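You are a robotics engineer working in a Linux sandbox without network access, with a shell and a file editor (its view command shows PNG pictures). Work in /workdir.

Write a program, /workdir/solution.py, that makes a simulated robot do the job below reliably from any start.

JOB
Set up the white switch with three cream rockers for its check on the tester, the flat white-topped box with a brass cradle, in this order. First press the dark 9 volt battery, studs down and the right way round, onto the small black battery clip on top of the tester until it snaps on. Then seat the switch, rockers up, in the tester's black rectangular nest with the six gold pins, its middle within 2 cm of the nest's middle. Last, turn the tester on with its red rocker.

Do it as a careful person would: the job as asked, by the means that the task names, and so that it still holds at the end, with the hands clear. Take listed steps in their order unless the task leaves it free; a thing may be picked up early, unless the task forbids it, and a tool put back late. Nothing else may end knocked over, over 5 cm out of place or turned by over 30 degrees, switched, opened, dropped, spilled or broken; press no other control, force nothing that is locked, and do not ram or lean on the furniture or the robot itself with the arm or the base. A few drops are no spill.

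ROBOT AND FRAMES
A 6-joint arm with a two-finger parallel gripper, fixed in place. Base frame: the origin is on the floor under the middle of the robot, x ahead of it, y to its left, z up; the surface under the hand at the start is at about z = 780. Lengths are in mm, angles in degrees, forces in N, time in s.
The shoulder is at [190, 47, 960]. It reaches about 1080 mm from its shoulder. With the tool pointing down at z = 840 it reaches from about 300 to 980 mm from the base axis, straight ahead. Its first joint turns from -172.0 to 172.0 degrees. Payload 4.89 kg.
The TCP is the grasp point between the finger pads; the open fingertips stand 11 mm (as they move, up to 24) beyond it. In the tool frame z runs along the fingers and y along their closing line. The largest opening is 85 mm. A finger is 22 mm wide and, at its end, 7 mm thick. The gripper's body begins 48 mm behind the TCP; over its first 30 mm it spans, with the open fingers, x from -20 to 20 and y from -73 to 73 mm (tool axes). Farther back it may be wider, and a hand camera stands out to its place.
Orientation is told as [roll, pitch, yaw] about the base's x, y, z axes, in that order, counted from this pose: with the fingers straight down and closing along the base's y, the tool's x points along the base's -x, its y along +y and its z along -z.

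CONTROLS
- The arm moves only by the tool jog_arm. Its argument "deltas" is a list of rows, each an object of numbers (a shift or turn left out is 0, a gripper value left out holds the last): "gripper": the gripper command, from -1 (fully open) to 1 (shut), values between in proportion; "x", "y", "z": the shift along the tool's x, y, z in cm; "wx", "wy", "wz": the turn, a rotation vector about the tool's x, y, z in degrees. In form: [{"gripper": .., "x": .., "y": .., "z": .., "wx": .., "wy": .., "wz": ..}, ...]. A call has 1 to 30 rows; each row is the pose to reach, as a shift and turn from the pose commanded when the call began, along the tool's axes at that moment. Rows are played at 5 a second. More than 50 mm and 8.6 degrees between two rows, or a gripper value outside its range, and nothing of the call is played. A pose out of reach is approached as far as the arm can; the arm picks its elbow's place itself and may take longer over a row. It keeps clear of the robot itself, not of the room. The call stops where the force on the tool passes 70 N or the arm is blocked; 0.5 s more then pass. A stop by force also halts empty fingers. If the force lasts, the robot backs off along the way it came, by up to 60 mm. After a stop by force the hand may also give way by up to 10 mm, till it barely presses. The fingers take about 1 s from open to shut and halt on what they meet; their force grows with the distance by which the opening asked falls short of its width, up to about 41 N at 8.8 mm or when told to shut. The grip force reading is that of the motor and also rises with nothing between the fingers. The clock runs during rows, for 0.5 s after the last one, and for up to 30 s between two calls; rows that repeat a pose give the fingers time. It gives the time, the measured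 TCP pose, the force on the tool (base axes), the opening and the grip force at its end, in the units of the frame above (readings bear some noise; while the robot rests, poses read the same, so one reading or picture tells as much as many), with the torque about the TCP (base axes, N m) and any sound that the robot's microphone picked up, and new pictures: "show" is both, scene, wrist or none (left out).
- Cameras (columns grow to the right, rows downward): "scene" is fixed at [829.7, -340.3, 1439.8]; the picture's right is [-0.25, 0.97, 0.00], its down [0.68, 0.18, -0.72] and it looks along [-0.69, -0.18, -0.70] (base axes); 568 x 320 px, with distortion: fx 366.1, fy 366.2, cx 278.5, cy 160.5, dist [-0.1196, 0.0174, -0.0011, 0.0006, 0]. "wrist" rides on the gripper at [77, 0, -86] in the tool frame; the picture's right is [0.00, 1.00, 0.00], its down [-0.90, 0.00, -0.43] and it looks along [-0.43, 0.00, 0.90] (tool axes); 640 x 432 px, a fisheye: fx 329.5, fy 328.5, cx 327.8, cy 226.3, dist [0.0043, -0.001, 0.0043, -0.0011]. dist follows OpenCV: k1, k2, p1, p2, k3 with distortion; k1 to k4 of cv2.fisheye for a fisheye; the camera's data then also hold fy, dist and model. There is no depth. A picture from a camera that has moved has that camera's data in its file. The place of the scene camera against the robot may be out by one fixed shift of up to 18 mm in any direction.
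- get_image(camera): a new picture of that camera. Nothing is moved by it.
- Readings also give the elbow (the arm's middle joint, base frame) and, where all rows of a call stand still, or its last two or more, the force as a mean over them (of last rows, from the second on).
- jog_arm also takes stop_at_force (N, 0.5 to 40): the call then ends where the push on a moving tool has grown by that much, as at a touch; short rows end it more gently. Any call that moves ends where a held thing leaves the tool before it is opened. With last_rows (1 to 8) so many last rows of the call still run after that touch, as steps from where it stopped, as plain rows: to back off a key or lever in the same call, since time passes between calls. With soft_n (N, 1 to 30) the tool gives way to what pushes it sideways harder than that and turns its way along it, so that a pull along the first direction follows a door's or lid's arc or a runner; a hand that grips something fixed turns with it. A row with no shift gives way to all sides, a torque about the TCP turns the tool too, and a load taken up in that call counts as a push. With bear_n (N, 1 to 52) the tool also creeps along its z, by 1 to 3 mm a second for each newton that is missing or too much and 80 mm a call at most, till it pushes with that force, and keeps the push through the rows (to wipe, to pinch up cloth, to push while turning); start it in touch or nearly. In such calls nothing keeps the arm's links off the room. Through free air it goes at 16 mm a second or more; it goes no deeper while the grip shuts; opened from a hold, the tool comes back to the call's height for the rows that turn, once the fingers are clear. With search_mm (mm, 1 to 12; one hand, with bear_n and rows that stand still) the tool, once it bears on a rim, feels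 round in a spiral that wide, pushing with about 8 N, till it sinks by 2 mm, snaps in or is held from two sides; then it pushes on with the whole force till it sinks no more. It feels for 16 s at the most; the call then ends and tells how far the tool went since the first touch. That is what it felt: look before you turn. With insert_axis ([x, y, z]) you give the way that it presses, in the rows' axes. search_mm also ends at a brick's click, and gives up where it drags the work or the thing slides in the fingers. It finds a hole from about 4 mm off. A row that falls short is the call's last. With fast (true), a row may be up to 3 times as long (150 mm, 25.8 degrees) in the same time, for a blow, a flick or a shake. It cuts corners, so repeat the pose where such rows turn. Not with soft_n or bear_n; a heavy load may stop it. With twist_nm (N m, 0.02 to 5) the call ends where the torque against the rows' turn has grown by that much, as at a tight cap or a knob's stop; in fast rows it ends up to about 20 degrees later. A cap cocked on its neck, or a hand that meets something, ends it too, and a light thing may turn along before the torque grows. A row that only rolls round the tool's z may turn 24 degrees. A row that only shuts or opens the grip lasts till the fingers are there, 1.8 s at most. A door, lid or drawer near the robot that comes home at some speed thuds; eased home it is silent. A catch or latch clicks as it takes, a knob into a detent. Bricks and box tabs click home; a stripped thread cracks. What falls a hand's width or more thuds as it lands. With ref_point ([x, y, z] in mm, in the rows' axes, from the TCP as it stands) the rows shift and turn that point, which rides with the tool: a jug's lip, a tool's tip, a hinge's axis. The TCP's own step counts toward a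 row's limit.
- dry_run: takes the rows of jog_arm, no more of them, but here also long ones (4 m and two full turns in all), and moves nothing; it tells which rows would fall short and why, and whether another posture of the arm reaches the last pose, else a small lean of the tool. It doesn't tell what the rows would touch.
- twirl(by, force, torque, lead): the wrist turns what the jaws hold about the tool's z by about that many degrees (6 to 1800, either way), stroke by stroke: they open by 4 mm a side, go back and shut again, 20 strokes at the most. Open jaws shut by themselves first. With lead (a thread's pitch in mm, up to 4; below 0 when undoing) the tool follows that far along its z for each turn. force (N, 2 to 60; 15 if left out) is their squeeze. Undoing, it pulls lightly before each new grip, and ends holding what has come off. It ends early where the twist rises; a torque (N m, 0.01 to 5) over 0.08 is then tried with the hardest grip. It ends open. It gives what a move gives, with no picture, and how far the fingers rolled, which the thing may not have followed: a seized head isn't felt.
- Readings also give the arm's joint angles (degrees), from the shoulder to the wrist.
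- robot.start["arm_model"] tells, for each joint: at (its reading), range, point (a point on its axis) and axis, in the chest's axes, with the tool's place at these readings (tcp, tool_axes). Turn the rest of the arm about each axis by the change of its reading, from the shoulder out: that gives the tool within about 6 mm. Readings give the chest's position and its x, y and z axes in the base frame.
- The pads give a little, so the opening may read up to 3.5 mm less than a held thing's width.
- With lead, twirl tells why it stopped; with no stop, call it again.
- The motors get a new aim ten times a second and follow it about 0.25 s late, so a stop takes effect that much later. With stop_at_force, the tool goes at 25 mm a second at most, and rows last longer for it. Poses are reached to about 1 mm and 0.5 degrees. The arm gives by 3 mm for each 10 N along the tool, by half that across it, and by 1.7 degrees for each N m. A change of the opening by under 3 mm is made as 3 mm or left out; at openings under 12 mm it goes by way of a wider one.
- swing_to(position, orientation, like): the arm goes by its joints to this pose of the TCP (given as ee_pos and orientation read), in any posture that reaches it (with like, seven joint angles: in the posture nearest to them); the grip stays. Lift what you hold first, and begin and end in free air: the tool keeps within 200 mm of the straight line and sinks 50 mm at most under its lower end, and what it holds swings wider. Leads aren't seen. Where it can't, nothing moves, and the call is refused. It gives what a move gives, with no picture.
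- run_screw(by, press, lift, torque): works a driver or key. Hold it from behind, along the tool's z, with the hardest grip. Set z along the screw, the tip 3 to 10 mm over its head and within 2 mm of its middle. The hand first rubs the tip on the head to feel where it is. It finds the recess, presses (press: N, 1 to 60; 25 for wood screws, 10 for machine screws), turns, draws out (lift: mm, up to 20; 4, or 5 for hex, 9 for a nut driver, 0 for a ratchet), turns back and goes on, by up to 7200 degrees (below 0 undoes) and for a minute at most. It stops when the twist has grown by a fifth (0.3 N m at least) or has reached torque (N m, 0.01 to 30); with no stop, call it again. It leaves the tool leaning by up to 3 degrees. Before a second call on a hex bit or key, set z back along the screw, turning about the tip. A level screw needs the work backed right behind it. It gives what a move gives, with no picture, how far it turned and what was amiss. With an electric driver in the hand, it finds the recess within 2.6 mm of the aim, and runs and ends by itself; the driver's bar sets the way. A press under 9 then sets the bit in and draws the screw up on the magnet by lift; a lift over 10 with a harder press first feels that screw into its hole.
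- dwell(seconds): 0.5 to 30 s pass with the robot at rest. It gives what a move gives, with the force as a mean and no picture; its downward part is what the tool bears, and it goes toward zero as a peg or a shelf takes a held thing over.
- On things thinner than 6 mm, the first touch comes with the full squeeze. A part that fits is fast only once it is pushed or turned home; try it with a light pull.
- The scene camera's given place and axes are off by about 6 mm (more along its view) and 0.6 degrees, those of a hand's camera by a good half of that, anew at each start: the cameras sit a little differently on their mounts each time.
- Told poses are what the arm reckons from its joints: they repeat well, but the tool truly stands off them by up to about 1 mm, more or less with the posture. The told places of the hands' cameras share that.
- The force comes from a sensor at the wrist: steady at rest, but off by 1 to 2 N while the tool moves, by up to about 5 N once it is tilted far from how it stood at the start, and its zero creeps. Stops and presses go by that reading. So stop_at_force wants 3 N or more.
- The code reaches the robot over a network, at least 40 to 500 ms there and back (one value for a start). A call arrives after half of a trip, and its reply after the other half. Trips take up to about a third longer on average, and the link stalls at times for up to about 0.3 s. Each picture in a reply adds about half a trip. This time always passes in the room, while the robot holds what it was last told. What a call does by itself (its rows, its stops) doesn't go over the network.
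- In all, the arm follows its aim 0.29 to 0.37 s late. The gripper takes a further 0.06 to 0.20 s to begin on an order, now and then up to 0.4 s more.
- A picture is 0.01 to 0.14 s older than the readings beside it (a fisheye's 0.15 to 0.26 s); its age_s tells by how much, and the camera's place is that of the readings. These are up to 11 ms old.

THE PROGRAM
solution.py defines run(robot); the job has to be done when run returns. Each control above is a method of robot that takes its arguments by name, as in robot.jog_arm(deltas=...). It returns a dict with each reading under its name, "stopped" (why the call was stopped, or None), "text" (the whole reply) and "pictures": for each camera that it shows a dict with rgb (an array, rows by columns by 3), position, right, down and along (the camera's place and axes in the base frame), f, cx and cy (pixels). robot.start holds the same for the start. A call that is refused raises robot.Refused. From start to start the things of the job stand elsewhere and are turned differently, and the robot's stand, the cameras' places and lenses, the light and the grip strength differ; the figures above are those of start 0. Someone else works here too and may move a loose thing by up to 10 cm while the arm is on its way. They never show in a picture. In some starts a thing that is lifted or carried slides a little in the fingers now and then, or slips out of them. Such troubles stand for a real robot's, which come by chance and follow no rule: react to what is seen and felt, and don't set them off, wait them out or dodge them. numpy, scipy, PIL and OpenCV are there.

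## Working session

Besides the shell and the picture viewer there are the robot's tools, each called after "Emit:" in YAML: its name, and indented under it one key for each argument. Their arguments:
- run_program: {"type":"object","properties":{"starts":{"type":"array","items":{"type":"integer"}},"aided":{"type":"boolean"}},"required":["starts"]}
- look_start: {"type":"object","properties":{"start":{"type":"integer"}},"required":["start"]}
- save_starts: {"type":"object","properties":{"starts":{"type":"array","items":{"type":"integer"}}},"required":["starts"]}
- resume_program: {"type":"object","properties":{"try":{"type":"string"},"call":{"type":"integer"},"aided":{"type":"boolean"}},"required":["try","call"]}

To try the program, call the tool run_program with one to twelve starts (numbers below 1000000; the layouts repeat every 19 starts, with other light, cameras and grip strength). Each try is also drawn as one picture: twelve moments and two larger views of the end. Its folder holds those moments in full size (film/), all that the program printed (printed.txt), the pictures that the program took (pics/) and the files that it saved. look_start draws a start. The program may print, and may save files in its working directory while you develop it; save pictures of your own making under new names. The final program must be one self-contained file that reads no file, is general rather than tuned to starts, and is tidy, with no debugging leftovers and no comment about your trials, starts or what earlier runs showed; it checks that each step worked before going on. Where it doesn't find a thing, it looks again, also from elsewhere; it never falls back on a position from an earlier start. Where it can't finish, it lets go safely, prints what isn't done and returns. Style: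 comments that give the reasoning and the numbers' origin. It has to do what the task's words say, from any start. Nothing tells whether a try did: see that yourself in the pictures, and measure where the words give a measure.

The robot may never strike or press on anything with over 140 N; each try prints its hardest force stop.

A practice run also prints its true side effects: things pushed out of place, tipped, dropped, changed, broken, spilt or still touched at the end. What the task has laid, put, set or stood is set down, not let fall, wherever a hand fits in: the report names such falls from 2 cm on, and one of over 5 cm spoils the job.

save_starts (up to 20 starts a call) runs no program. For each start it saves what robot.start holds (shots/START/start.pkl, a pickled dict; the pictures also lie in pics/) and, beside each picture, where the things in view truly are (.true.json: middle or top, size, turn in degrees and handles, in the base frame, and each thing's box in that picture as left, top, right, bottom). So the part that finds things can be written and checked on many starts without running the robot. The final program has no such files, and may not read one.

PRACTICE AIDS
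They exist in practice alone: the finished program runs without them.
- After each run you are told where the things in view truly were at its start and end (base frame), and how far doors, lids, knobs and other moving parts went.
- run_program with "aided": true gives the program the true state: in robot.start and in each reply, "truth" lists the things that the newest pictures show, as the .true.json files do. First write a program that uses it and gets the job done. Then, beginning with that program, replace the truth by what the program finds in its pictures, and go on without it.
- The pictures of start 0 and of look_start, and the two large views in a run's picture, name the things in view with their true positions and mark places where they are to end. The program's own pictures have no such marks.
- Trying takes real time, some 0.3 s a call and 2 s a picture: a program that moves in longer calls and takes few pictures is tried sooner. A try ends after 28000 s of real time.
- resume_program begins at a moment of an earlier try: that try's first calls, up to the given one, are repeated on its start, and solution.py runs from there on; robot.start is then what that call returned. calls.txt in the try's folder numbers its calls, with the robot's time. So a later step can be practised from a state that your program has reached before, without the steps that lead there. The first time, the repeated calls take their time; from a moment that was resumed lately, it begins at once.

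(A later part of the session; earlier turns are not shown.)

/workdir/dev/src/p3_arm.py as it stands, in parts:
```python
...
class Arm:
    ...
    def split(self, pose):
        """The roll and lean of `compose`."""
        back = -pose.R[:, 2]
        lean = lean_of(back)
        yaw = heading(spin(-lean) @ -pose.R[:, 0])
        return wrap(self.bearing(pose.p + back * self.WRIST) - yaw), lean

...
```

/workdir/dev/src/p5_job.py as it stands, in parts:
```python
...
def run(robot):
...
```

Emit:
run_program:
  starts: [49,50,51,52,53,54,55,56,57,4711,90210,777777]

```text
start 49: the program ran to its end; ended at 319 s after 184 calls; force stops 0; side effects: none; picture: runs/036_start49/film.png
truly, at the start (base frame, mm): continuity tester middle [334.0, -516.0, 810.0], turned -103.0 degrees; white triple switch middle [425.0, -887.0, 792.0], turned 177.0 degrees; tester nest top [357.0, -450.0, 816.0], turned -103.0 degrees; tester power switch middle [269.0, -587.0, 819.0], turned to -7.0 degrees (shut -7.0, open 7.0); 9 volt battery middle [200.0, -580.0, 803.0], turned 180.0 degrees; cream surface socket middle [508.0, -799.0, 800.0], turned -174.0 degrees; white switch third rocker middle [426.0, -868.0, 804.0], turned to 7.0 degrees (shut -7.0, open 7.0); single-stripped white lead middle [187.0, -815.0, 782.0], turned 102.0 degrees
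truly, at the end (base frame, mm): continuity tester middle [334.0, -515.0, 810.0], turned -103.0 degrees; white triple switch middle [357.0, -449.0, 828.0], turned -103.0 degrees; tester nest top [357.0, -449.0, 816.0], turned -103.0 degrees; tester power switch middle [269.0, -587.0, 819.0], turned to 7.0 degrees (shut -7.0, open 7.0); white switch second rocker middle [357.0, -449.0, 840.0], turned to 7.0 degrees (shut -7.0, open 7.0); white switch third rocker middle [338.0, -444.0, 840.0], turned to 7.0 degrees (shut -7.0, open 7.0); white switch first rocker middle [376.0, -453.0, 840.0], turned to -7.0 degrees (shut -7.0, open 7.0); 9 volt battery middle [355.0, -609.0, 841.0], turned -103.0 degrees; single-stripped white lead middle [187.0, -815.0, 782.0], turned 102.0 degrees; cream surface socket middle [508.0, -799.0, 800.0], turned -174.0 degrees; clear-handled screwdriver middle [145.0, -834.0, 788.0], turned -73.0 degrees; single-stripped blue lead middle [170.0, -862.0, 782.0], turned 89.0 degrees
truly, parts that move: tester power switch turns from -7 (shut) to 7 (open) degrees: -7 at the start, -7 to 7 on the way, 7 at the end; white switch third rocker turns from -7 (shut) to 7 (open) degrees: 7 at the start, 7 to 7 on the way, 7 at the end; white switch second rocker turns from -7 (shut) to 7 (open) degrees: 7 at the start, 7 to 7 on the way, 7 at the end; white switch first rocker turns from -7 (shut) to 7 (open) degrees: -7 at the start, -7 to -7 on the way, -7 at the end; sprung contact pin slides from 0 (shut) to 2 (open) mm: -0 at the start, -0 to -0 on the way, -0 at the end; pliers handle turns from 0 (shut) to 30 (open) degrees: 0 at the start, 0 to 0 on the way, 0 at the end; earth terminal screw turns from 0 (shut) to 540 (open) degrees: 0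 at the start, 0 to 0 on the way, 0 at the end; live terminal screw turns from 0 (shut) to 540 (open) degrees: 0 at the start, 0 to 0 on the way, 0 at the end
Done: find the tester
Done: snap the battery onto the clip
Done: seat the switch in the nest
Done: turn the tester on

start 50: the program ran to its end; ended at 186 s after 112 calls; force stops 0; side effects: none; picture: runs/036_start50/film.png
truly, at the start (base frame, mm): continuity tester middle [419.0, -442.0, 810.0], turned 141.0 degrees; white triple switch middle [58.0, -567.0, 792.0], turned 177.0 degrees; tester nest top [469.0, -492.0, 816.0], turned 141.0 degrees; tester power switch middle [383.0, -352.0, 819.0], turned to -7.0 degrees (shut -7.0, open 7.0); 9 volt battery middle [200.0, -480.0, 803.0], turned 180.0 degrees
truly, at the end (base frame, mm): continuity tester middle [419.0, -442.0, 810.0], turned 141.0 degrees; white triple switch middle [469.0, -492.0, 828.0], turned 141.0 degrees; tester nest top [469.0, -492.0, 816.0], turned 141.0 degrees; tester power switch middle [383.0, -352.0, 819.0], turned to 7.0 degrees (shut -7.0, open 7.0); white switch second rocker middle [469.0, -492.0, 840.0], turned to 7.0 degrees (shut -7.0, open 7.0); white switch third rocker middle [481.0, -477.0, 840.0], turned to 7.0 degrees (shut -7.0, open 7.0); white switch first rocker middle [457.0, -507.0, 840.0], turned to -7.0 degrees (shut -7.0, open 7.0); 9 volt battery middle [326.0, -419.0, 841.0], turned 142.0 degrees; cream surface socket middle [508.0, -699.0, 800.0], turned -174.0 degrees; single-stripped white lead middle [187.0, -715.0, 782.0], turned 102.0 degrees
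truly, parts that move: tester power switch turns from -7 (shut) to 7 (open) degrees: -7 at the start, -7 to 7 on the way, 7 at the end; white switch third rocker turns from -7 (shut) to 7 (open) degrees: 7 at the start, 7 to 7 on the way, 7 at the end; white switch second rocker turns from -7 (shut) to 7 (open) degrees: 7 at the start, 7 to 7 on the way, 7 at the end; white switch first rocker turns from -7 (shut) to 7 (open) degrees: -7 at the start, -7 to -7 on the way, -7 at the end; pliers handle turns from 0 (shut) to 30 (open) degrees: 0 at the start, 0 to 0 on the way, 0 at the end
Done: find the tester
Done: snap the battery onto the clip
Done: seat the switch in the nest
Done: turn the tester on

start 51: the program ran to its end; ended at 229 s after 142 calls; force stops 0; side effects: none; picture: runs/036_start51/film.png
truly, at the start (base frame, mm): continuity tester middle [478.0, -496.0, 810.0], turned 154.0 degrees; white triple switch middle [380.0, -792.0, 792.0], turned 177.0 degrees; tester nest top [537.0, -534.0, 816.0], turned 154.0 degrees; tester power switch middle [424.0, -416.0, 819.0], turned to -7.0 degrees (shut -7.0, open 7.0)
truly, at the end (base frame, mm): continuity tester middle [478.0, -496.0, 810.0], turned 154.0 degrees; white triple switch middle [537.0, -534.0, 828.0], turned 153.0 degrees; tester nest top [537.0, -534.0, 816.0], turned 154.0 degrees; tester power switch middle [424.0, -416.0, 819.0], turned to 7.0 degrees (shut -7.0, open 7.0); white switch second rocker middle [537.0, -534.0, 840.0], turned to 7.0 degrees (shut -7.0, open 7.0); white switch third rocker middle [546.0, -517.0, 840.0], turned to 7.0 degrees (shut -7.0, open 7.0); white switch first rocker middle [528.0, -552.0, 840.0], turned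 to -7.0 degrees (shut -7.0, open 7.0); 9 volt battery middle [382.0, -494.0, 841.0], turned 154.0 degrees; cream surface socket middle [558.0, -799.0, 800.0], turned -174.0 degrees
truly, parts that move: tester power switch turns from -7 (shut) to 7 (open) degrees: -7 at the start, -7 to 7 on the way, 7 at the end; white switch third rocker turns from -7 (shut) to 7 (open) degrees: 7 at the start, 7 to 7 on the way, 7 at the end; white switch second rocker turns from -7 (shut) to 7 (open) degrees: 7 at the start, 7 to 7 on the way, 7 at the end; white switch first rocker turns from -7 (shut) to 7 (open) degrees: -7 at the start, -7 to -7 on the way, -7 at the end; live terminal screw turns from 0 (shut) to 540 (open) degrees: 0 at the start, 0 to 0 on the way, 0 at the end; earth terminal screw turns from 0 (shut) to 540 (open) degrees: 0 at the start, 0 to 0 on the way, 0 at the end; pliers handle turns from 0 (shut) to 30 (open) degrees: 0 at the start, 0 to 0 on the way, 0 at the end; sprung contact pin slides from 0 (shut) to 2 (open) mm: -0 at the start, -0 to -0 on the way, -0 at the end
Done: find the tester
Done: snap the battery onto the clip
Done: seat the switch in the nest
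Done: turn the tester on

start 52: the program ran to its end; ended at 217 s after 131 calls; force stops 0; side effects: none; picture: runs/036_start52/film.png
truly, at the start (base frame, mm): continuity tester middle [562.0, -439.0, 810.0], turned -153.0 degrees; white triple switch middle [338.0, -732.0, 792.0], turned 177.0 degrees; tester nest top [628.0, -413.0, 816.0], turned -153.0 degrees; tester power switch middle [466.0, -435.0, 819.0], turned to -7.0 degrees (shut -7.0, open 7.0); 9 volt battery middle [200.0, -480.0, 803.0], turned 180.0 degrees; single-stripped white lead middle [187.0, -715.0, 782.0], turned 102.0 degrees; clear-handled screwdriver middle [145.0, -734.0, 788.0], turned -73.0 degrees; white switch third rocker middle [339.0, -713.0, 804.0], turned to 7.0 degrees (shut -7.0, open 7.0); white switch second rocker middle [338.0, -732.0, 804.0], turned to 7.0 degrees (shut -7.0, open 7.0); white switch first rocker middle [337.0, -751.0, 804.0], turned to -7.0 degrees (shut -7.0, open 7.0); single-stripped blue lead middle [170.0, -762.0, 782.0], turned 89.0 degrees; blue insulation offcut middle [2.0, -701.0, 782.0], turned 46.0 degrees; half-stripped blue wire middle [139.0, -796.0, 782.0], turned 94.0 degrees; short red wire middle [-66.0, -595.0, 782.0], turned 154.0 degrees; copper snippet middle [14.0, -722.0, 781.0], turned 41.0 degrees; copper snippet middle [2.0, -708.0, 781.0], turned -146.0 degrees
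truly, at the end (base frame, mm): continuity tester middle [563.0, -438.0, 810.0], turned -152.0 degrees; white triple switch middle [628.0, -413.0, 828.0], turned -152.0 degrees; tester nest top [628.0, -413.0, 816.0], turned -152.0 degrees; tester power switch middle [466.0, -435.0, 819.0], turned to 7.0 degrees (shut -7.0, open 7.0); white switch second rocker middle [628.0, -413.0, 840.0], turned to 7.0 degrees (shut -7.0, open 7.0); white switch third rocker middle [619.0, -396.0, 840.0], turned to 7.0 degrees (shut -7.0, open 7.0); white switch first rocker middle [638.0, -430.0, 840.0], turned to -7.0 degrees (shut -7.0, open 7.0); 9 volt battery middle [505.0, -515.0, 841.0], turned -153.0 degrees; cream surface socket middle [508.0, -699.0, 800.0], turned -174.0 degrees; tall blue housing middle [835.0, -615.0, 812.0], turned 166.0 degrees
truly, parts that move: tester power switch turns from -7 (shut) to 7 (open) degrees: -7 at the start, -7 to 7 on the way, 7 at the end; white switch third rocker turns from -7 (shut) to 7 (open) degrees: 7 at the start, 7 to 7 on the way, 7 at the end; white switch second rocker turns from -7 (shut) to 7 (open) degrees: 7 at the start, 7 to 7 on the way, 7 at the end; white switch first rocker turns from -7 (shut) to 7 (open) degrees: -7 at the start, -7 to -7 on the way, -7 at the end; earth terminal screw turns from 0 (shut) to 540 (open) degrees: 0 at the start, 0 to 0 on the way, 0 at the end; neutral terminal screw turns from 0 (shut) to 540 (open) degrees: 0 at the start, 0 to 0 on the way, 0 at the end; live terminal screw turns from 0 (shut) to 540 (open) degrees: 0 at the start, 0 to 0 on the way, 0 at the end; feed terminal screw turns from 0 (shut) to 540 (open) degrees: 0 at the start, 0 to 0 on the way, 0 at the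 end
Done: find the tester
Done: snap the battery onto the clip
Done: seat the switch in the nest
Done: turn the tester on

start 53: the program ran to its end; ended at 281 s after 144 calls; force stops 0; side effects: none; picture: runs/036_start53/film.png
truly, at the start (base frame, mm): continuity tester middle [528.0, -455.0, 810.0], turned 54.0 degrees; white triple switch middle [369.0, -734.0, 792.0], turned 177.0 degrees; tester nest top [481.0, -508.0, 816.0], turned 54.0 degrees; tester power switch middle [615.0, -414.0, 819.0], turned to -7.0 degrees (shut -7.0, open 7.0); 9 volt battery middle [300.0, -530.0, 803.0], turned 180.0 degrees; short red wire middle [34.0, -645.0, 782.0], turned 154.0 degrees; white switch third rocker middle [370.0, -715.0, 804.0], turned to 7.0 degrees (shut -7.0, open 7.0); white switch second rocker middle [369.0, -734.0, 804.0], turned to 7.0 degrees (shut -7.0, open 7.0); clear-handled screwdriver middle [245.0, -784.0, 788.0], turned -73.0 degrees
truly, at the end (base frame, mm): continuity tester middle [527.0, -455.0, 810.0], turned 55.0 degrees; white triple switch middle [481.0, -508.0, 828.0], turned -125.0 degrees; tester nest top [481.0, -508.0, 816.0], turned 55.0 degrees; tester power switch middle [614.0, -414.0, 819.0], turned to 7.0 degrees (shut -7.0, open 7.0); white switch second rocker middle [481.0, -508.0, 840.0], turned to 7.0 degrees (shut -7.0, open 7.0); white switch first rocker middle [497.0, -519.0, 840.0], turned to -7.0 degrees (shut -7.0, open 7.0); white switch third rocker middle [465.0, -497.0, 840.0], turned to 7.0 degrees (shut -7.0, open 7.0); 9 volt battery middle [544.0, -360.0, 841.0], turned 56.0 degrees; cream surface socket middle [608.0, -749.0, 800.0], turned -174.0 degrees
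truly, parts that move: tester power switch turns from -7 (shut) to 7 (open) degrees: -7 at the start, -7 to 7 on the way, 7 at the end; white switch third rocker turns from -7 (shut) to 7 (open) degrees: 7 at the start, 7 to 7 on the way, 7 at the end; white switch second rocker turns from -7 (shut) to 7 (open) degrees: 7 at the start, 7 to 7 on the way, 7 at the end; white switch first rocker turns from -7 (shut) to 7 (open) degrees: -7 at the start, -7 to -7 on the way, -7 at the end; sprung contact pin slides from 0 (shut) to 2 (open) mm: -0 at the start, -0 to -0 on the way, -0 at the end; pliers handle turns from 0 (shut) to 30 (open) degrees: 0 at the start, 0 to 0 on the way, 0 at the end
Done: find the tester
Done: snap the battery onto the clip
Done: seat the switch in the nest
Done: turn the tester on

start 54: the program ran to its end; ended at 304 s after 198 calls; force stops 0; side effects: none; picture: runs/036_start54/film.png
truly, at the start (base frame, mm): continuity tester middle [521.0, -470.0, 810.0], turned 47.0 degrees; white triple switch middle [117.0, -742.0, 792.0], turned 177.0 degrees; tester nest top [468.0, -517.0, 816.0], turned 47.0 degrees; tester power switch middle [613.0, -441.0, 819.0], turned to -7.0 degrees (shut -7.0, open 7.0); short red wire middle [-17.0, -645.0, 782.0], turned 154.0 degrees; orange combination pliers middle [-45.0, -713.0, 789.0], turned -69.0 degrees; pliers handle middle [-75.0, -703.0, 789.0], turned to 0.0 degrees (shut 0.0, open 30.0); white switch third rocker middle [118.0, -723.0, 804.0], turned to 7.0 degrees (shut -7.0, open 7.0); white switch second rocker middle [117.0, -742.0, 804.0], turned to 7.0 degrees (shut -7.0, open 7.0); light blue cable middle [-109.0, -776.0, 788.0]; white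 switch first rocker middle [116.0, -762.0, 804.0], turned to -7.0 degrees (shut -7.0, open 7.0); short red wire middle [-4.0, -800.0, 782.0], turned 63.0 degrees; white cable middle [-150.0, -804.0, 792.0]; 9 volt battery middle [250.0, -530.0, 803.0], turned 180.0 degrees; blue insulation offcut middle [2.0, -825.0, 782.0], turned 40.0 degrees; short red wire middle [35.0, -834.0, 781.0], turned -149.0 degrees
truly, at the end (base frame, mm): continuity tester middle [520.0, -470.0, 810.0], turned 48.0 degrees; white triple switch middle [468.0, -517.0, 828.0], turned -133.0 degrees; tester nest top [468.0, -517.0, 816.0], turned 48.0 degrees; tester power switch middle [612.0, -440.0, 819.0], turned to 7.0 degrees (shut -7.0, open 7.0); white switch second rocker middle [468.0, -517.0, 840.0], turned to 7.0 degrees (shut -7.0, open 7.0); white switch first rocker middle [482.0, -530.0, 840.0], turned to -7.0 degrees (shut -7.0, open 7.0); white switch third rocker middle [453.0, -504.0, 840.0], turned to 7.0 degrees (shut -7.0, open 7.0); 9 volt battery middle [549.0, -378.0, 841.0], turned 48.0 degrees; cream surface socket middle [558.0, -749.0, 800.0], turned -174.0 degrees
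truly, parts that move: tester power switch turns from -7 (shut) to 7 (open) degrees: -7 at the start, -7 to 7 on the way, 7 at the end; pliers handle turns from 0 (shut) to 30 (open) degrees: 0 at the start, 0 to 0 on the way, 0 at the end; white switch third rocker turns from -7 (shut) to 7 (open) degrees: 7 at the start, 7 to 7 on the way, 7 at the end; white switch second rocker turns from -7 (shut) to 7 (open) degrees: 7 at the start, 7 to 7 on the way, 7 at the end; white switch first rocker turns from -7 (shut) to 7 (open) degrees: -7 at the start, -7 to -7 on the way, -7 at the end; sprung contact pin slides from 0 (shut) to 2 (open) mm: -0 at the start, -0 to -0 on the way, -0 at the end; earth terminal screw turns from 0 (shut) to 540 (open) degrees: 0 at the start, 0 to 0 on the way, 0 at the end; neutral terminal screw turns from 0 (shut) to 540 (open) degrees: 0 at the start, 0 to 0 on the way, 0 at the end
Done: find the tester
Done: snap the battery onto the clip
Done: seat the switch in the nest
Done: turn the tester on

start 55: the program ran to its end; ended at 192 s after 113 calls; force stops 0; side effects: none; picture: runs/036_start55/film.png
truly, at the start (base frame, mm): continuity tester middle [512.0, -423.0, 810.0], turned -110.0 degrees; white triple switch middle [394.0, -744.0, 792.0], turned 177.0 degrees; tester nest top [543.0, -360.0, 816.0], turned -110.0 degrees; tester power switch middle [438.0, -485.0, 819.0], turned to -7.0 degrees (shut -7.0, open 7.0); 9 volt battery middle [200.0, -480.0, 803.0], turned 180.0 degrees; clear-handled screwdriver middle [145.0, -734.0, 788.0], turned -73.0 degrees; short red wire middle [-66.0, -595.0, 782.0], turned 154.0 degrees; single-stripped white lead middle [187.0, -715.0,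 782.0], turned 102.0 degrees; orange combination pliers middle [-95.0, -663.0, 789.0], turned -69.0 degrees; single-stripped blue lead middle [170.0, -762.0, 782.0], turned 89.0 degrees; copper snippet middle [10.0, -763.0, 781.0], turned 163.0 degrees; pliers handle middle [-125.0, -653.0, 789.0], turned to 0.0 degrees (shut 0.0, open 30.0); half-stripped blue wire middle [139.0, -796.0, 782.0], turned 94.0 degrees; short red wire middle [-54.0, -750.0, 782.0], turned 63.0 degrees; short red wire middle [-14.0, -784.0, 781.0], turned -149.0 degrees; blue insulation offcut middle [59.0, -811.0, 782.0], turned 52.0 degrees
truly, at the end (base frame, mm): continuity tester middle [512.0, -423.0, 810.0], turned -110.0 degrees; white triple switch middle [543.0, -360.0, 828.0], turned -110.0 degrees; tester nest top [543.0, -360.0, 816.0], turned -110.0 degrees; tester power switch middle [438.0, -485.0, 819.0], turned to 7.0 degrees (shut -7.0, open 7.0); white switch second rocker middle [543.0, -360.0, 840.0], turned to 7.0 degrees (shut -7.0, open 7.0); white switch third rocker middle [525.0, -353.0, 840.0], turned to 7.0 degrees (shut -7.0, open 7.0); white switch first rocker middle [561.0, -367.0, 840.0], turned to -7.0 degrees (shut -7.0, open 7.0); 9 volt battery middle [520.0, -519.0, 841.0], turned -110.0 degrees; cream surface socket middle [508.0, -699.0, 800.0], turned -174.0 degrees; tall blue housing middle [835.0, -615.0, 812.0], turned 166.0 degrees
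truly, parts that move: tester power switch turns from -7 (shut) to 7 (open) degrees: -7 at the start, -7 to 7 on the way, 7 at the end; pliers handle turns from 0 (shut) to 30 (open) degrees: 0 at the start, 0 to 0 on the way, 0 at the end; white switch third rocker turns from -7 (shut) to 7 (open) degrees: 7 at the start, 7 to 7 on the way, 7 at the end; white switch second rocker turns from -7 (shut) to 7 (open) degrees: 7 at the start, 7 to 7 on the way, 7 at the end; white switch first rocker turns from -7 (shut) to 7 (open) degrees: -7 at the start, -7 to -7 on the way, -7 at the end; earth terminal screw turns from 0 (shut) to 540 (open) degrees: 0 at the start, 0 to 0 on the way, 0 at the end; neutral terminal screw turns from 0 (shut) to 540 (open) degrees: 0 at the start, 0 to 0 on the way, 0 at the end; feed terminal screw turns from 0 (shut) to 540 (open) degrees: 0 at the start, 0 to 0 on the way, 0 at the end
Done: find the tester
Done: snap the battery onto the clip
Done: seat the switch in the nest
Done: turn the tester on

start 56: the program ran to its end; ended at 335 s after 197 calls; force stops 0; side effects: none; picture: runs/036_start56/film.png
truly, at the start (base frame, mm): continuity tester middle [416.0, -422.0, 810.0], turned 156.0 degrees; white triple switch middle [372.0, -675.0, 792.0], turned 177.0 degrees; tester nest top [477.0, -458.0, 816.0], turned 156.0 degrees; tester power switch middle [359.0, -344.0, 819.0], turned to -7.0 degrees (shut -7.0, open 7.0); 9 volt battery middle [250.0, -530.0, 803.0], turned 180.0 degrees; white switch third rocker middle [373.0, -656.0, 804.0], turned to 7.0 degrees (shut -7.0, open 7.0); white switch second rocker middle [372.0, -675.0, 804.0], turned to 7.0 degrees (shut -7.0, open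 7.0); white switch first rocker middle [371.0, -694.0, 804.0], turned to -7.0 degrees (shut -7.0, open 7.0)
truly, at the end (base frame, mm): continuity tester middle [416.0, -422.0, 810.0], turned 156.0 degrees; white triple switch middle [477.0, -457.0, 828.0], turned 156.0 degrees; tester nest top [477.0, -458.0, 816.0], turned 156.0 degrees; tester power switch middle [359.0, -344.0, 819.0], turned to 7.0 degrees (shut -7.0, open 7.0); white switch second rocker middle [477.0, -457.0, 840.0], turned to 7.0 degrees (shut -7.0, open 7.0); white switch third rocker middle [485.0, -439.0, 840.0], turned to 7.0 degrees (shut -7.0, open 7.0); white switch first rocker middle [469.0, -475.0, 840.0], turned to -7.0 degrees (shut -7.0, open 7.0); 9 volt battery middle [320.0, -424.0, 841.0], turned 157.0 degrees
truly, parts that move: tester power switch turns from -7 (shut) to 7 (open) degrees: -7 at the start, -7 to 7 on the way, 7 at the end; white switch third rocker turns from -7 (shut) to 7 (open) degrees: 7 at the start, 7 to 7 on the way, 7 at the end; white switch second rocker turns from -7 (shut) to 7 (open) degrees: 7 at the start, 7 to 7 on the way, 7 at the end; white switch first rocker turns from -7 (shut) to 7 (open) degrees: -7 at the start, -7 to -7 on the way, -7 at the end; live terminal screw turns from 0 (shut) to 540 (open) degrees: 0 at the start, 0 to 0 on the way, 0 at the end; earth terminal screw turns from 0 (shut) to 540 (open) degrees: 0 at the start, 0 to 0 on the way, 0 at the end; neutral terminal screw turns from 0 (shut) to 540 (open) degrees: 0 at the start, 0 to 0 on the way, 0 at the end; lamp terminal screw turns from 0 (shut) to 540 (open) degrees: 0 at the start, 0 to 0 on the way, 0 at the end
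Done: find the tester
Done: snap the battery onto the clip
Done: seat the switch in the nest
Done: turn the tester on

start 57: the program ran to its end; ended at 220 s after 113 calls; force stops 0; side effects: none; picture: runs/036_start57/film.png
truly, at the start (base frame, mm): continuity tester middle [385.0, -480.0, 810.0], turned -140.0 degrees; white triple switch middle [322.0, -699.0, 792.0], turned 177.0 degrees; tester nest top [443.0, -440.0, 816.0], turned -140.0 degrees; tester power switch middle [290.0, -498.0, 819.0], turned to -7.0 degrees (shut -7.0, open 7.0); 9 volt battery middle [200.0, -530.0, 803.0], turned 180.0 degrees; white switch third rocker middle [323.0, -680.0, 804.0], turned to 7.0 degrees (shut -7.0, open 7.0); white switch second rocker middle [322.0, -699.0, 804.0], turned to 7.0 degrees (shut -7.0, open 7.0); white switch first rocker middle [321.0, -718.0, 804.0], turned to -7.0 degrees (shut -7.0, open 7.0); clear-handled screwdriver middle [145.0, -784.0, 788.0], turned -73.0 degrees; single-stripped white lead middle [187.0, -765.0, 782.0], turned 102.0 degrees; single-stripped blue lead middle [170.0, -812.0, 782.0], turned 89.0 degrees; short red wire middle [-66.0, -645.0, 782.0], turned 154.0 degrees; blue insulation offcut middle [2.0, -751.0, 782.0], turned 46.0 degrees; copper snippet middle [14.0, -772.0, 781.0], turned 41.0 degrees; copper snippet middle [2.0, -758.0, 781.0], turned -146.0 degrees; half-stripped blue wire middle [139.0, -846.0, 782.0], turned 94.0 degrees
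truly, at the end (base frame, mm): continuity tester middle [385.0, -480.0, 810.0], turned -140.0 degrees; white triple switch middle [443.0, -441.0, 828.0], turned -140.0 degrees; tester nest top [443.0, -440.0, 816.0], turned -140.0 degrees; tester power switch middle [290.0, -498.0, 819.0], turned to 7.0 degrees (shut -7.0, open 7.0); white switch second rocker middle [443.0, -441.0, 840.0], turned to 7.0 degrees (shut -7.0, open 7.0); white switch third rocker middle [430.0, -426.0, 840.0], turned to 7.0 degrees (shut -7.0, open 7.0); white switch first rocker middle [456.0, -456.0, 840.0], turned to -7.0 degrees (shut -7.0, open 7.0); 9 volt battery middle [345.0, -568.0, 841.0], turned -140.0 degrees; earth terminal screw middle [506.0, -728.0, 809.0], turned to 0.0 degrees (shut 0.0, open 540.0); live terminal screw middle [498.0, -740.0, 809.0], turned to 0.0 degrees (shut 0.0, open 540.0); neutral terminal screw middle [516.0, -738.0, 809.0], turned to 0.0 degrees (shut 0.0, open 540.0); cream surface socket middle [508.0, -749.0, 800.0], turned -174.0 degrees; lamp terminal screw middle [509.0, -763.0, 809.0], turned to 0.0 degrees (shut 0.0, open 540.0); feed terminal screw middle [519.0, -762.0, 809.0], turned to 0.0 degrees (shut 0.0, open 540.0); single-stripped white lead middle [187.0, -765.0, 782.0], turned 102.0 degrees; clear-handled screwdriver middle [145.0, -784.0, 788.0], turned -73.0 degrees
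truly, parts that move: tester power switch turns from -7 (shut) to 7 (open) degrees: -7 at the start, -7 to 7 on the way, 7 at the end; white switch third rocker turns from -7 (shut) to 7 (open) degrees: 7 at the start, 7 to 7 on the way, 7 at the end; white switch second rocker turns from -7 (shut) to 7 (open) degrees: 7 at the start, 7 to 7 on the way, 7 at the end; white switch first rocker turns from -7 (shut) to 7 (open) degrees: -7 at the start, -7 to -7 on the way, -7 at the end; sprung contact pin slides from 0 (shut) to 2 (open) mm: -0 at the start, -0 to -0 on the way, -0 at the end; pliers handle turns from 0 (shut) to 30 (open) degrees: 0 at the start, 0 to 0 on the way, 0 at the end; earth terminal screw turns from 0 (shut) to 540 (open) degrees: 0 at the start, 0 to 0 on the way, 0 at the end; live terminal screw turns from 0 (shut) to 540 (open) degrees: 0 at the start, 0 to 0 on the way, 0 at the end
Done: find the tester
Done: snap the battery onto the clip
Done: seat the switch in the nest
Done: turn the tester on

start 4711: the program ran to its end; ended at 581 s after 348 calls; force stops 0; side effects: none; picture: runs/036_start4711/film.png
truly, at the start (base frame, mm): continuity tester middle [416.0, -422.0, 810.0], turned 156.0 degrees; white triple switch middle [372.0, -675.0, 792.0], turned 177.0 degrees; tester nest top [477.0, -458.0, 816.0], turned 156.0 degrees; tester power switch middle [359.0, -344.0, 819.0], turned to -7.0 degrees (shut -7.0, open 7.0); 9 volt battery middle [250.0, -530.0, 803.0], turned 180.0 degrees; clear-handled screwdriver middle [195.0, -784.0, 788.0], turned -73.0 degrees; single-stripped white lead middle [237.0, -765.0, 782.0], turned 102.0 degrees; white switch third rocker middle [373.0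, -656.0, 804.0], turned to 7.0 degrees (shut -7.0, open 7.0); white switch second rocker middle [372.0, -675.0, 804.0], turned to 7.0 degrees (shut -7.0, open 7.0); white switch first rocker middle [371.0, -694.0, 804.0], turned to -7.0 degrees (shut -7.0, open 7.0); short red wire middle [-16.0, -645.0, 782.0], turned 154.0 degrees; single-stripped blue lead middle [220.0, -812.0, 782.0], turned 89.0 degrees; orange combination pliers middle [-45.0, -713.0, 789.0], turned -69.0 degrees; half-stripped blue wire middle [189.0, -846.0, 782.0], turned 94.0 degrees; copper snippet middle [60.0, -813.0, 781.0], turned 163.0 degrees; pliers handle middle [-75.0, -703.0, 789.0], turned to 0.0 degrees (shut 0.0, open 30.0)
truly, at the end (base frame, mm): continuity tester middle [416.0, -422.0, 810.0], turned 156.0 degrees; white triple switch middle [477.0, -458.0, 828.0], turned 156.0 degrees; tester nest top [477.0, -458.0, 816.0], turned 156.0 degrees; tester power switch middle [359.0, -344.0, 819.0], turned to 7.0 degrees (shut -7.0, open 7.0); white switch second rocker middle [477.0, -458.0, 840.0], turned to 7.0 degrees (shut -7.0, open 7.0); white switch third rocker middle [485.0, -440.0, 840.0], turned to 7.0 degrees (shut -7.0, open 7.0); white switch first rocker middle [469.0, -475.0, 840.0], turned to -7.0 degrees (shut -7.0, open 7.0); 9 volt battery middle [320.0, -424.0, 841.0], turned 156.0 degrees; cream surface socket middle [558.0, -749.0, 800.0], turned -174.0 degrees
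truly, parts that move: tester power switch turns from -7 (shut) to 7 (open) degrees: -7 at the start, -7 to 7 on the way, 7 at the end; white switch third rocker turns from -7 (shut) to 7 (open) degrees: 7 at the start, 7 to 7 on the way, 7 at the end; white switch second rocker turns from -7 (shut) to 7 (open) degrees: 7 at the start, 7 to 7 on the way, 7 at the end; white switch first rocker turns from -7 (shut) to 7 (open) degrees: -7 at the start, -7 to -7 on the way, -7 at the end; pliers handle turns from 0 (shut) to 30 (open) degrees: 0 at the start, 0 to 0 on the way, 0 at the end; sprung contact pin slides from 0 (shut) to 2 (open) mm: -0 at the start, -0 to -0 on the way, -0 at the end; live terminal screw turns from 0 (shut) to 540 (open) degrees: 0 at the start, 0 to 0 on the way, 0 at the end; earth terminal screw turns from 0 (shut) to 540 (open) degrees: 0 at the start, 0 to 0 on the way, 0 at the end
Done: find the tester
Done: snap the battery onto the clip
Done: seat the switch in the nest
Done: turn the tester on

start 90210: the program ran to its end; ended at 239 s after 114 calls; force stops 0; side effects: none; picture: runs/036_start90210/film.png
truly, at the start (base frame, mm): continuity tester middle [512.0, -423.0, 810.0], turned -110.0 degrees; white triple switch middle [394.0, -744.0, 792.0], turned 177.0 degrees; tester nest top [543.0, -360.0, 816.0], turned -110.0 degrees; tester power switch middle [438.0, -485.0, 819.0], turned to -7.0 degrees (shut -7.0, open 7.0); 9 volt battery middle [200.0, -480.0, 803.0], turned 180.0 degrees; white switch third rocker middle [395.0, -725.0, 804.0], turned to 7.0 degrees (shut -7.0, open 7.0); single-stripped white lead middle [187.0, -715.0, 782.0], turned 102.0 degrees; white switch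 second rocker middle [394.0, -744.0, 804.0], turned to 7.0 degrees (shut -7.0, open 7.0); clear-handled screwdriver middle [145.0, -734.0, 788.0], turned -73.0 degrees; white switch first rocker middle [393.0, -763.0, 804.0], turned to -7.0 degrees (shut -7.0, open 7.0); single-stripped blue lead middle [170.0, -762.0, 782.0], turned 89.0 degrees; cream surface socket middle [508.0, -699.0, 800.0], turned -174.0 degrees; hooked white wire middle [224.0, -811.0, 782.0], turned 29.0 degrees; half-stripped blue wire middle [139.0, -796.0, 782.0], turned 94.0 degrees; short white wire middle [230.0, -859.0, 828.0], turned -143.0 degrees; short white wire middle [246.0, -863.0, 829.0], turned -59.0 degrees
truly, at the end (base frame, mm): continuity tester middle [512.0, -423.0, 810.0], turned -110.0 degrees; white triple switch middle [544.0, -360.0, 828.0], turned -109.0 degrees; tester nest top [543.0, -360.0, 816.0], turned -110.0 degrees; tester power switch middle [438.0, -485.0, 819.0], turned to 7.0 degrees (shut -7.0, open 7.0); white switch second rocker middle [544.0, -360.0, 840.0], turned to 7.0 degrees (shut -7.0, open 7.0); white switch third rocker middle [525.0, -353.0, 840.0], turned to 7.0 degrees (shut -7.0, open 7.0); white switch first rocker middle [562.0, -366.0, 840.0], turned to -7.0 degrees (shut -7.0, open 7.0); 9 volt battery middle [520.0, -519.0, 841.0], turned -110.0 degrees; cream surface socket middle [508.0, -699.0, 800.0], turned -174.0 degrees; tall blue housing middle [835.0, -615.0, 812.0], turned 166.0 degrees
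truly, parts that move: tester power switch turns from -7 (shut) to 7 (open) degrees: -7 at the start, -7 to 7 on the way, 7 at the end; white switch third rocker turns from -7 (shut) to 7 (open) degrees: 7 at the start, 7 to 7 on the way, 7 at the end; white switch second rocker turns from -7 (shut) to 7 (open) degrees: 7 at the start, 7 to 7 on the way, 7 at the end; white switch first rocker turns from -7 (shut) to 7 (open) degrees: -7 at the start, -7 to -7 on the way, -7 at the end; earth terminal screw turns from 0 (shut) to 540 (open) degrees: 0 at the start, 0 to 0 on the way, 0 at the end; neutral terminal screw turns from 0 (shut) to 540 (open) degrees: 0 at the start, 0 to 0 on the way, 0 at the end; live terminal screw turns from 0 (shut) to 540 (open) degrees: 0 at the start, 0 to 0 on the way, 0 at the end; feed terminal screw turns from 0 (shut) to 540 (open) degrees: 0 at the start, 0 to 0 on the way, 0 at the end
Done: find the tester
Done: snap the battery onto the clip
Done: seat the switch in the nest
Done: turn the tester on

start 777777: the program ran to its end; ended at 239 s after 130 calls; force stops 0; side effects: none; picture: runs/036_start777777/film.png
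truly, at the start (base frame, mm): continuity tester middle [419.0, -442.0, 810.0], turned 141.0 degrees; white triple switch middle [58.0, -567.0, 792.0], turned 177.0 degrees; tester nest top [469.0, -492.0, 816.0], turned 141.0 degrees; tester power switch middle [383.0, -352.0, 819.0], turned to -7.0 degrees (shut -7.0, open 7.0)
truly, at the end (base frame, mm): continuity tester middle [419.0, -442.0, 810.0], turned 141.0 degrees; white triple switch middle [469.0, -492.0, 828.0], turned 142.0 degrees; tester nest top [469.0, -492.0, 816.0], turned 141.0 degrees; tester power switch middle [383.0, -352.0, 819.0], turned to 7.0 degrees (shut -7.0, open 7.0); white switch second rocker middle [469.0, -492.0, 840.0], turned to 7.0 degrees (shut -7.0, open 7.0); white switch third rocker middle [481.0, -477.0, 840.0], turned to 7.0 degrees (shut -7.0, open 7.0); white switch first rocker middle [457.0, -507.0, 840.0], turned to -7.0 degrees (shut -7.0, open 7.0); 9 volt battery middle [326.0, -419.0, 841.0], turned 142.0 degrees; cream surface socket middle [508.0, -699.0, 800.0], turned -174.0 degrees; single-stripped white lead middle [187.0, -715.0, 782.0], turned 102.0 degrees
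truly, parts that move: tester power switch turns from -7 (shut) to 7 (open) degrees: -7 at the start, -7 to 7 on the way, 7 at the end; white switch third rocker turns from -7 (shut) to 7 (open) degrees: 7 at the start, 7 to 7 on the way, 7 at the end; white switch second rocker turns from -7 (shut) to 7 (open) degrees: 7 at the start, 7 to 7 on the way, 7 at the end; white switch first rocker turns from -7 (shut) to 7 (open) degrees: -7 at the start, -7 to -7 on the way, -7 at the end; pliers handle turns from 0 (shut) to 30 (open) degrees: 0 at the start, 0 to 0 on the way, 0 at the end
Done: find the tester
Done: snap the battery onto the clip
Done: seat the switch in the nest
Done: turn the tester on
```

```bash
cd /workdir && for d in runs/036_start*; do echo "$d calls=$(wc -l < $d/calls.txt) wrist=$(ls $d/pics/*wrist.png | wc -l) scene=$(ls $d/pics/*scene.png | wc -l) $(grep -c Trouble $d/printed.txt)"; done
cat > dev/v2.py <<'EOF'
import glob, json, cv2, numpy as np, sys
def strip(run, lo=5, hi=None, w=142):
    ims=[]
    for f in sorted(glob.glob(f'/workdir/runs/{run}/pics/*_wrist.png'))[lo:hi]:
        n=int(f.split('/')[-1].split('_')[0]); im=cv2.imread(f)
        im=cv2.resize(im[80:400,150:510],(w,int(w*320/360)),interpolation=cv2.INTER_AREA); cv2.putText(im,f"{run.split('start')[1]}:{n}",(2,12),0,0.42,(0,0,255),1); ims.append(im)
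    while len(ims)%11: ims.append(ims[0]*0)
    return np.vstack([np.hstack(ims[k:k+11]) for k in range(0,len(ims),11)])
cv2.imwrite(sys.argv[1],np.vstack([strip(r) for r in sys.argv[2:]]))
EOF
python dev/v2.py dev/a.png 036_start4711; python dev/v2.py dev/b.png 036_start49 036_start54;  python dev/v2.py dev/c.png 036_start56 036_start52
```

```text
runs/036_start4711 calls=348 wrist=73 scene=1 0
runs/036_start49 calls=184 wrist=42 scene=1 0
runs/036_start50 calls=112 wrist=28 scene=1 0
runs/036_start51 calls=142 wrist=34 scene=1 0
runs/036_start52 calls=131 wrist=32 scene=1 0
runs/036_start53 calls=144 wrist=35 scene=1 0
runs/036_start54 calls=198 wrist=47 scene=1 0
runs/036_start55 calls=113 wrist=28 scene=1 0
runs/036_start56 calls=197 wrist=46 scene=1 0
runs/036_start57 calls=113 wrist=28 scene=1 0
runs/036_start777777 calls=130 wrist=32 scene=1 0
runs/036_start90210 calls=114 wrist=28 scene=1 0
```

View /workdir/dev/a.png

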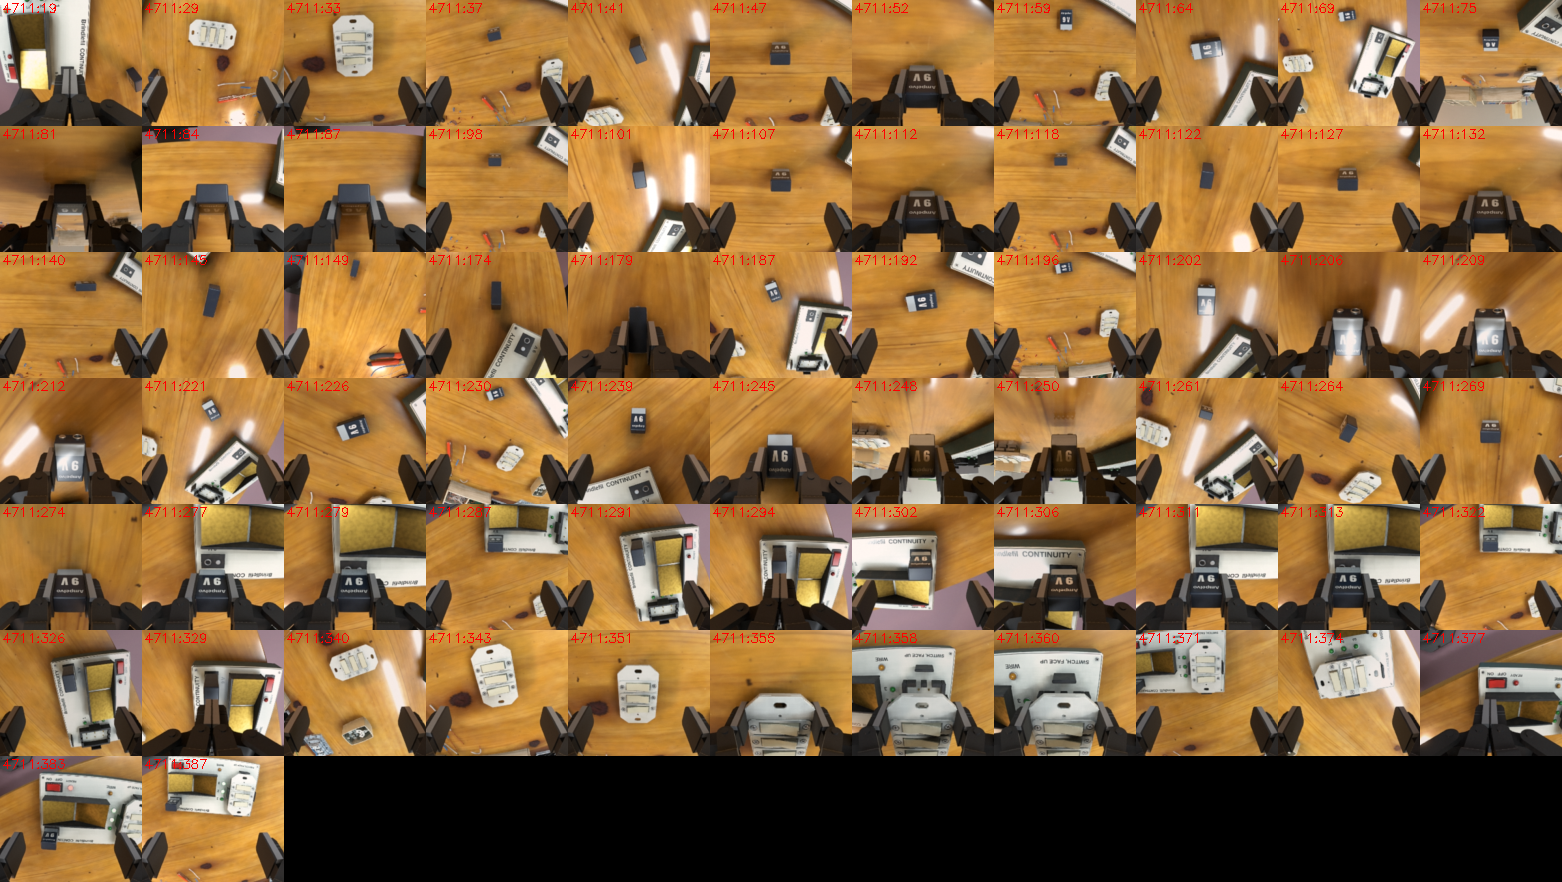

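View /workdir/dev/b.png

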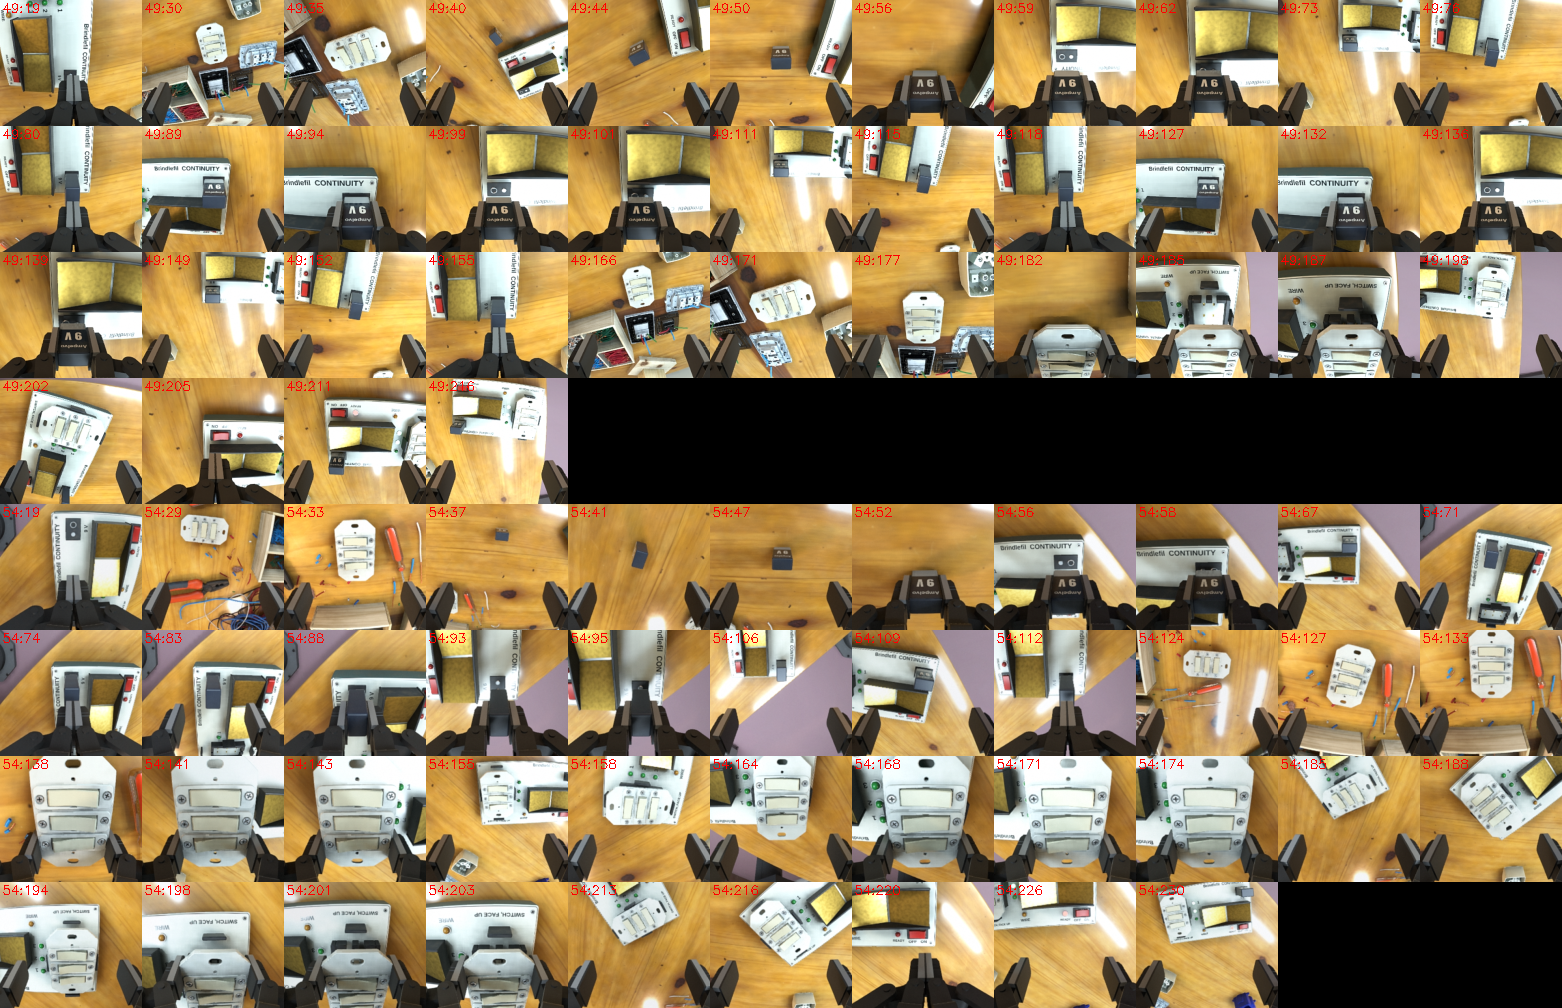

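View /workdir/dev/c.png

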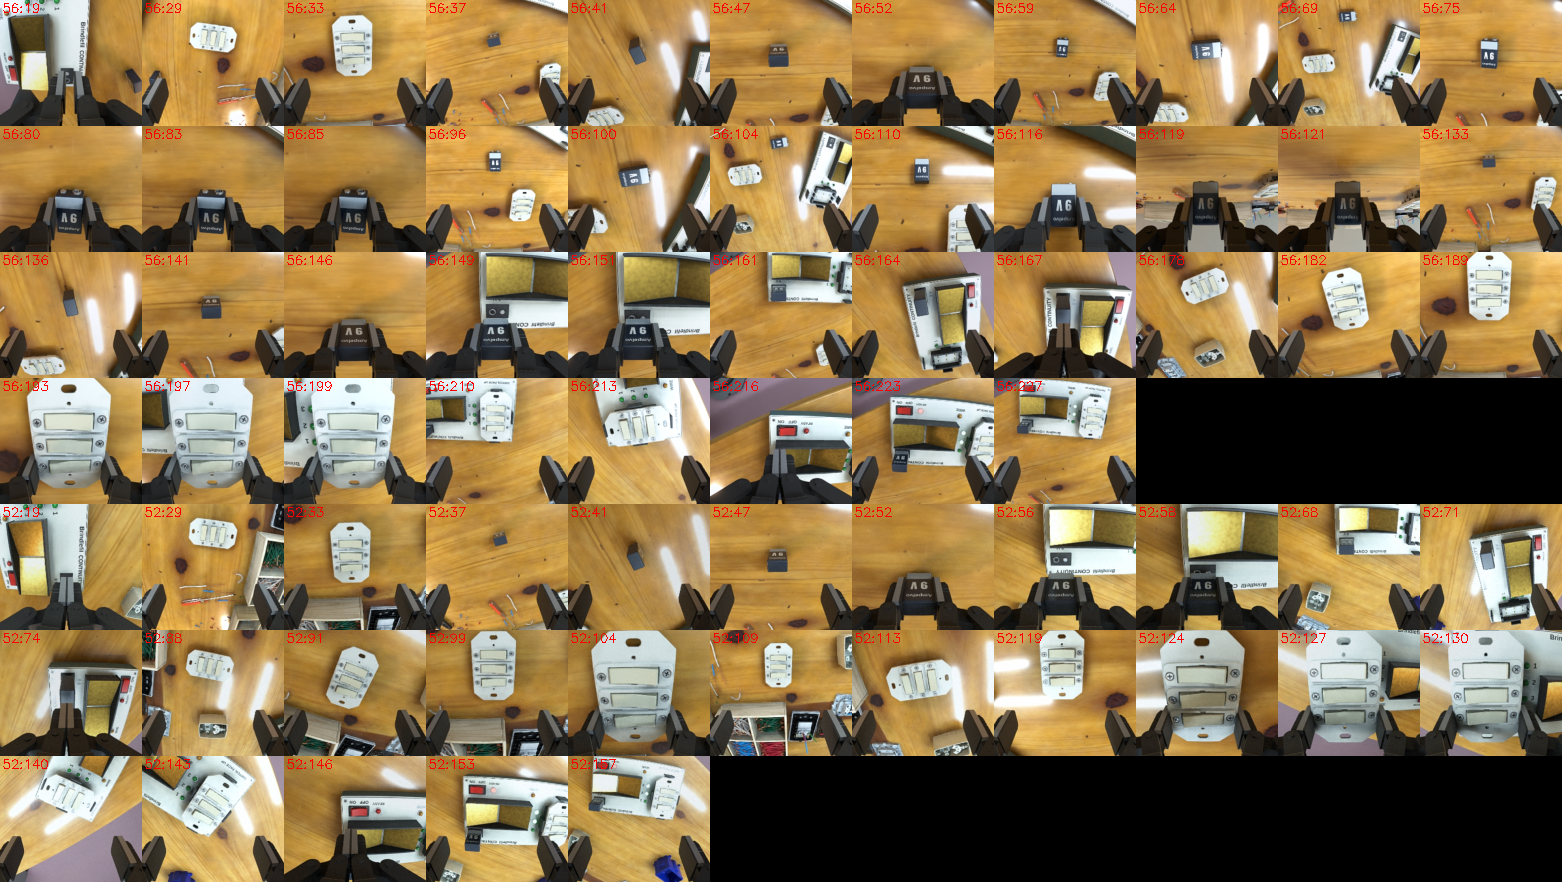

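```bash
cd /workdir && sed -i 's/strip(r) for/strip(r,10,-3,112) for/; s/%11/%14/; s/k+11/k+14/; s/len(ims),11/len(ims),14/' dev/v2.py && python dev/v2.py dev/a.png 036_start51 036_start777777 036_start53 034_start39 034_start40 034_start41 034_start45 034_start47; python - <<'EOF'
import cv2, numpy as np
ims=[cv2.imread(f'/workdir/runs/036_start54/pics/{n:03d}_wrist.png')[40:330,140:540] for n in (155,158,164,185,188,194,213,216,230)]
cv2.imwrite('/workdir/dev/b.png',np.vstack([np.hstack(ims[k:k+3]) for k in (0,3,6)]))
EOF
```

```text
(no output)
```

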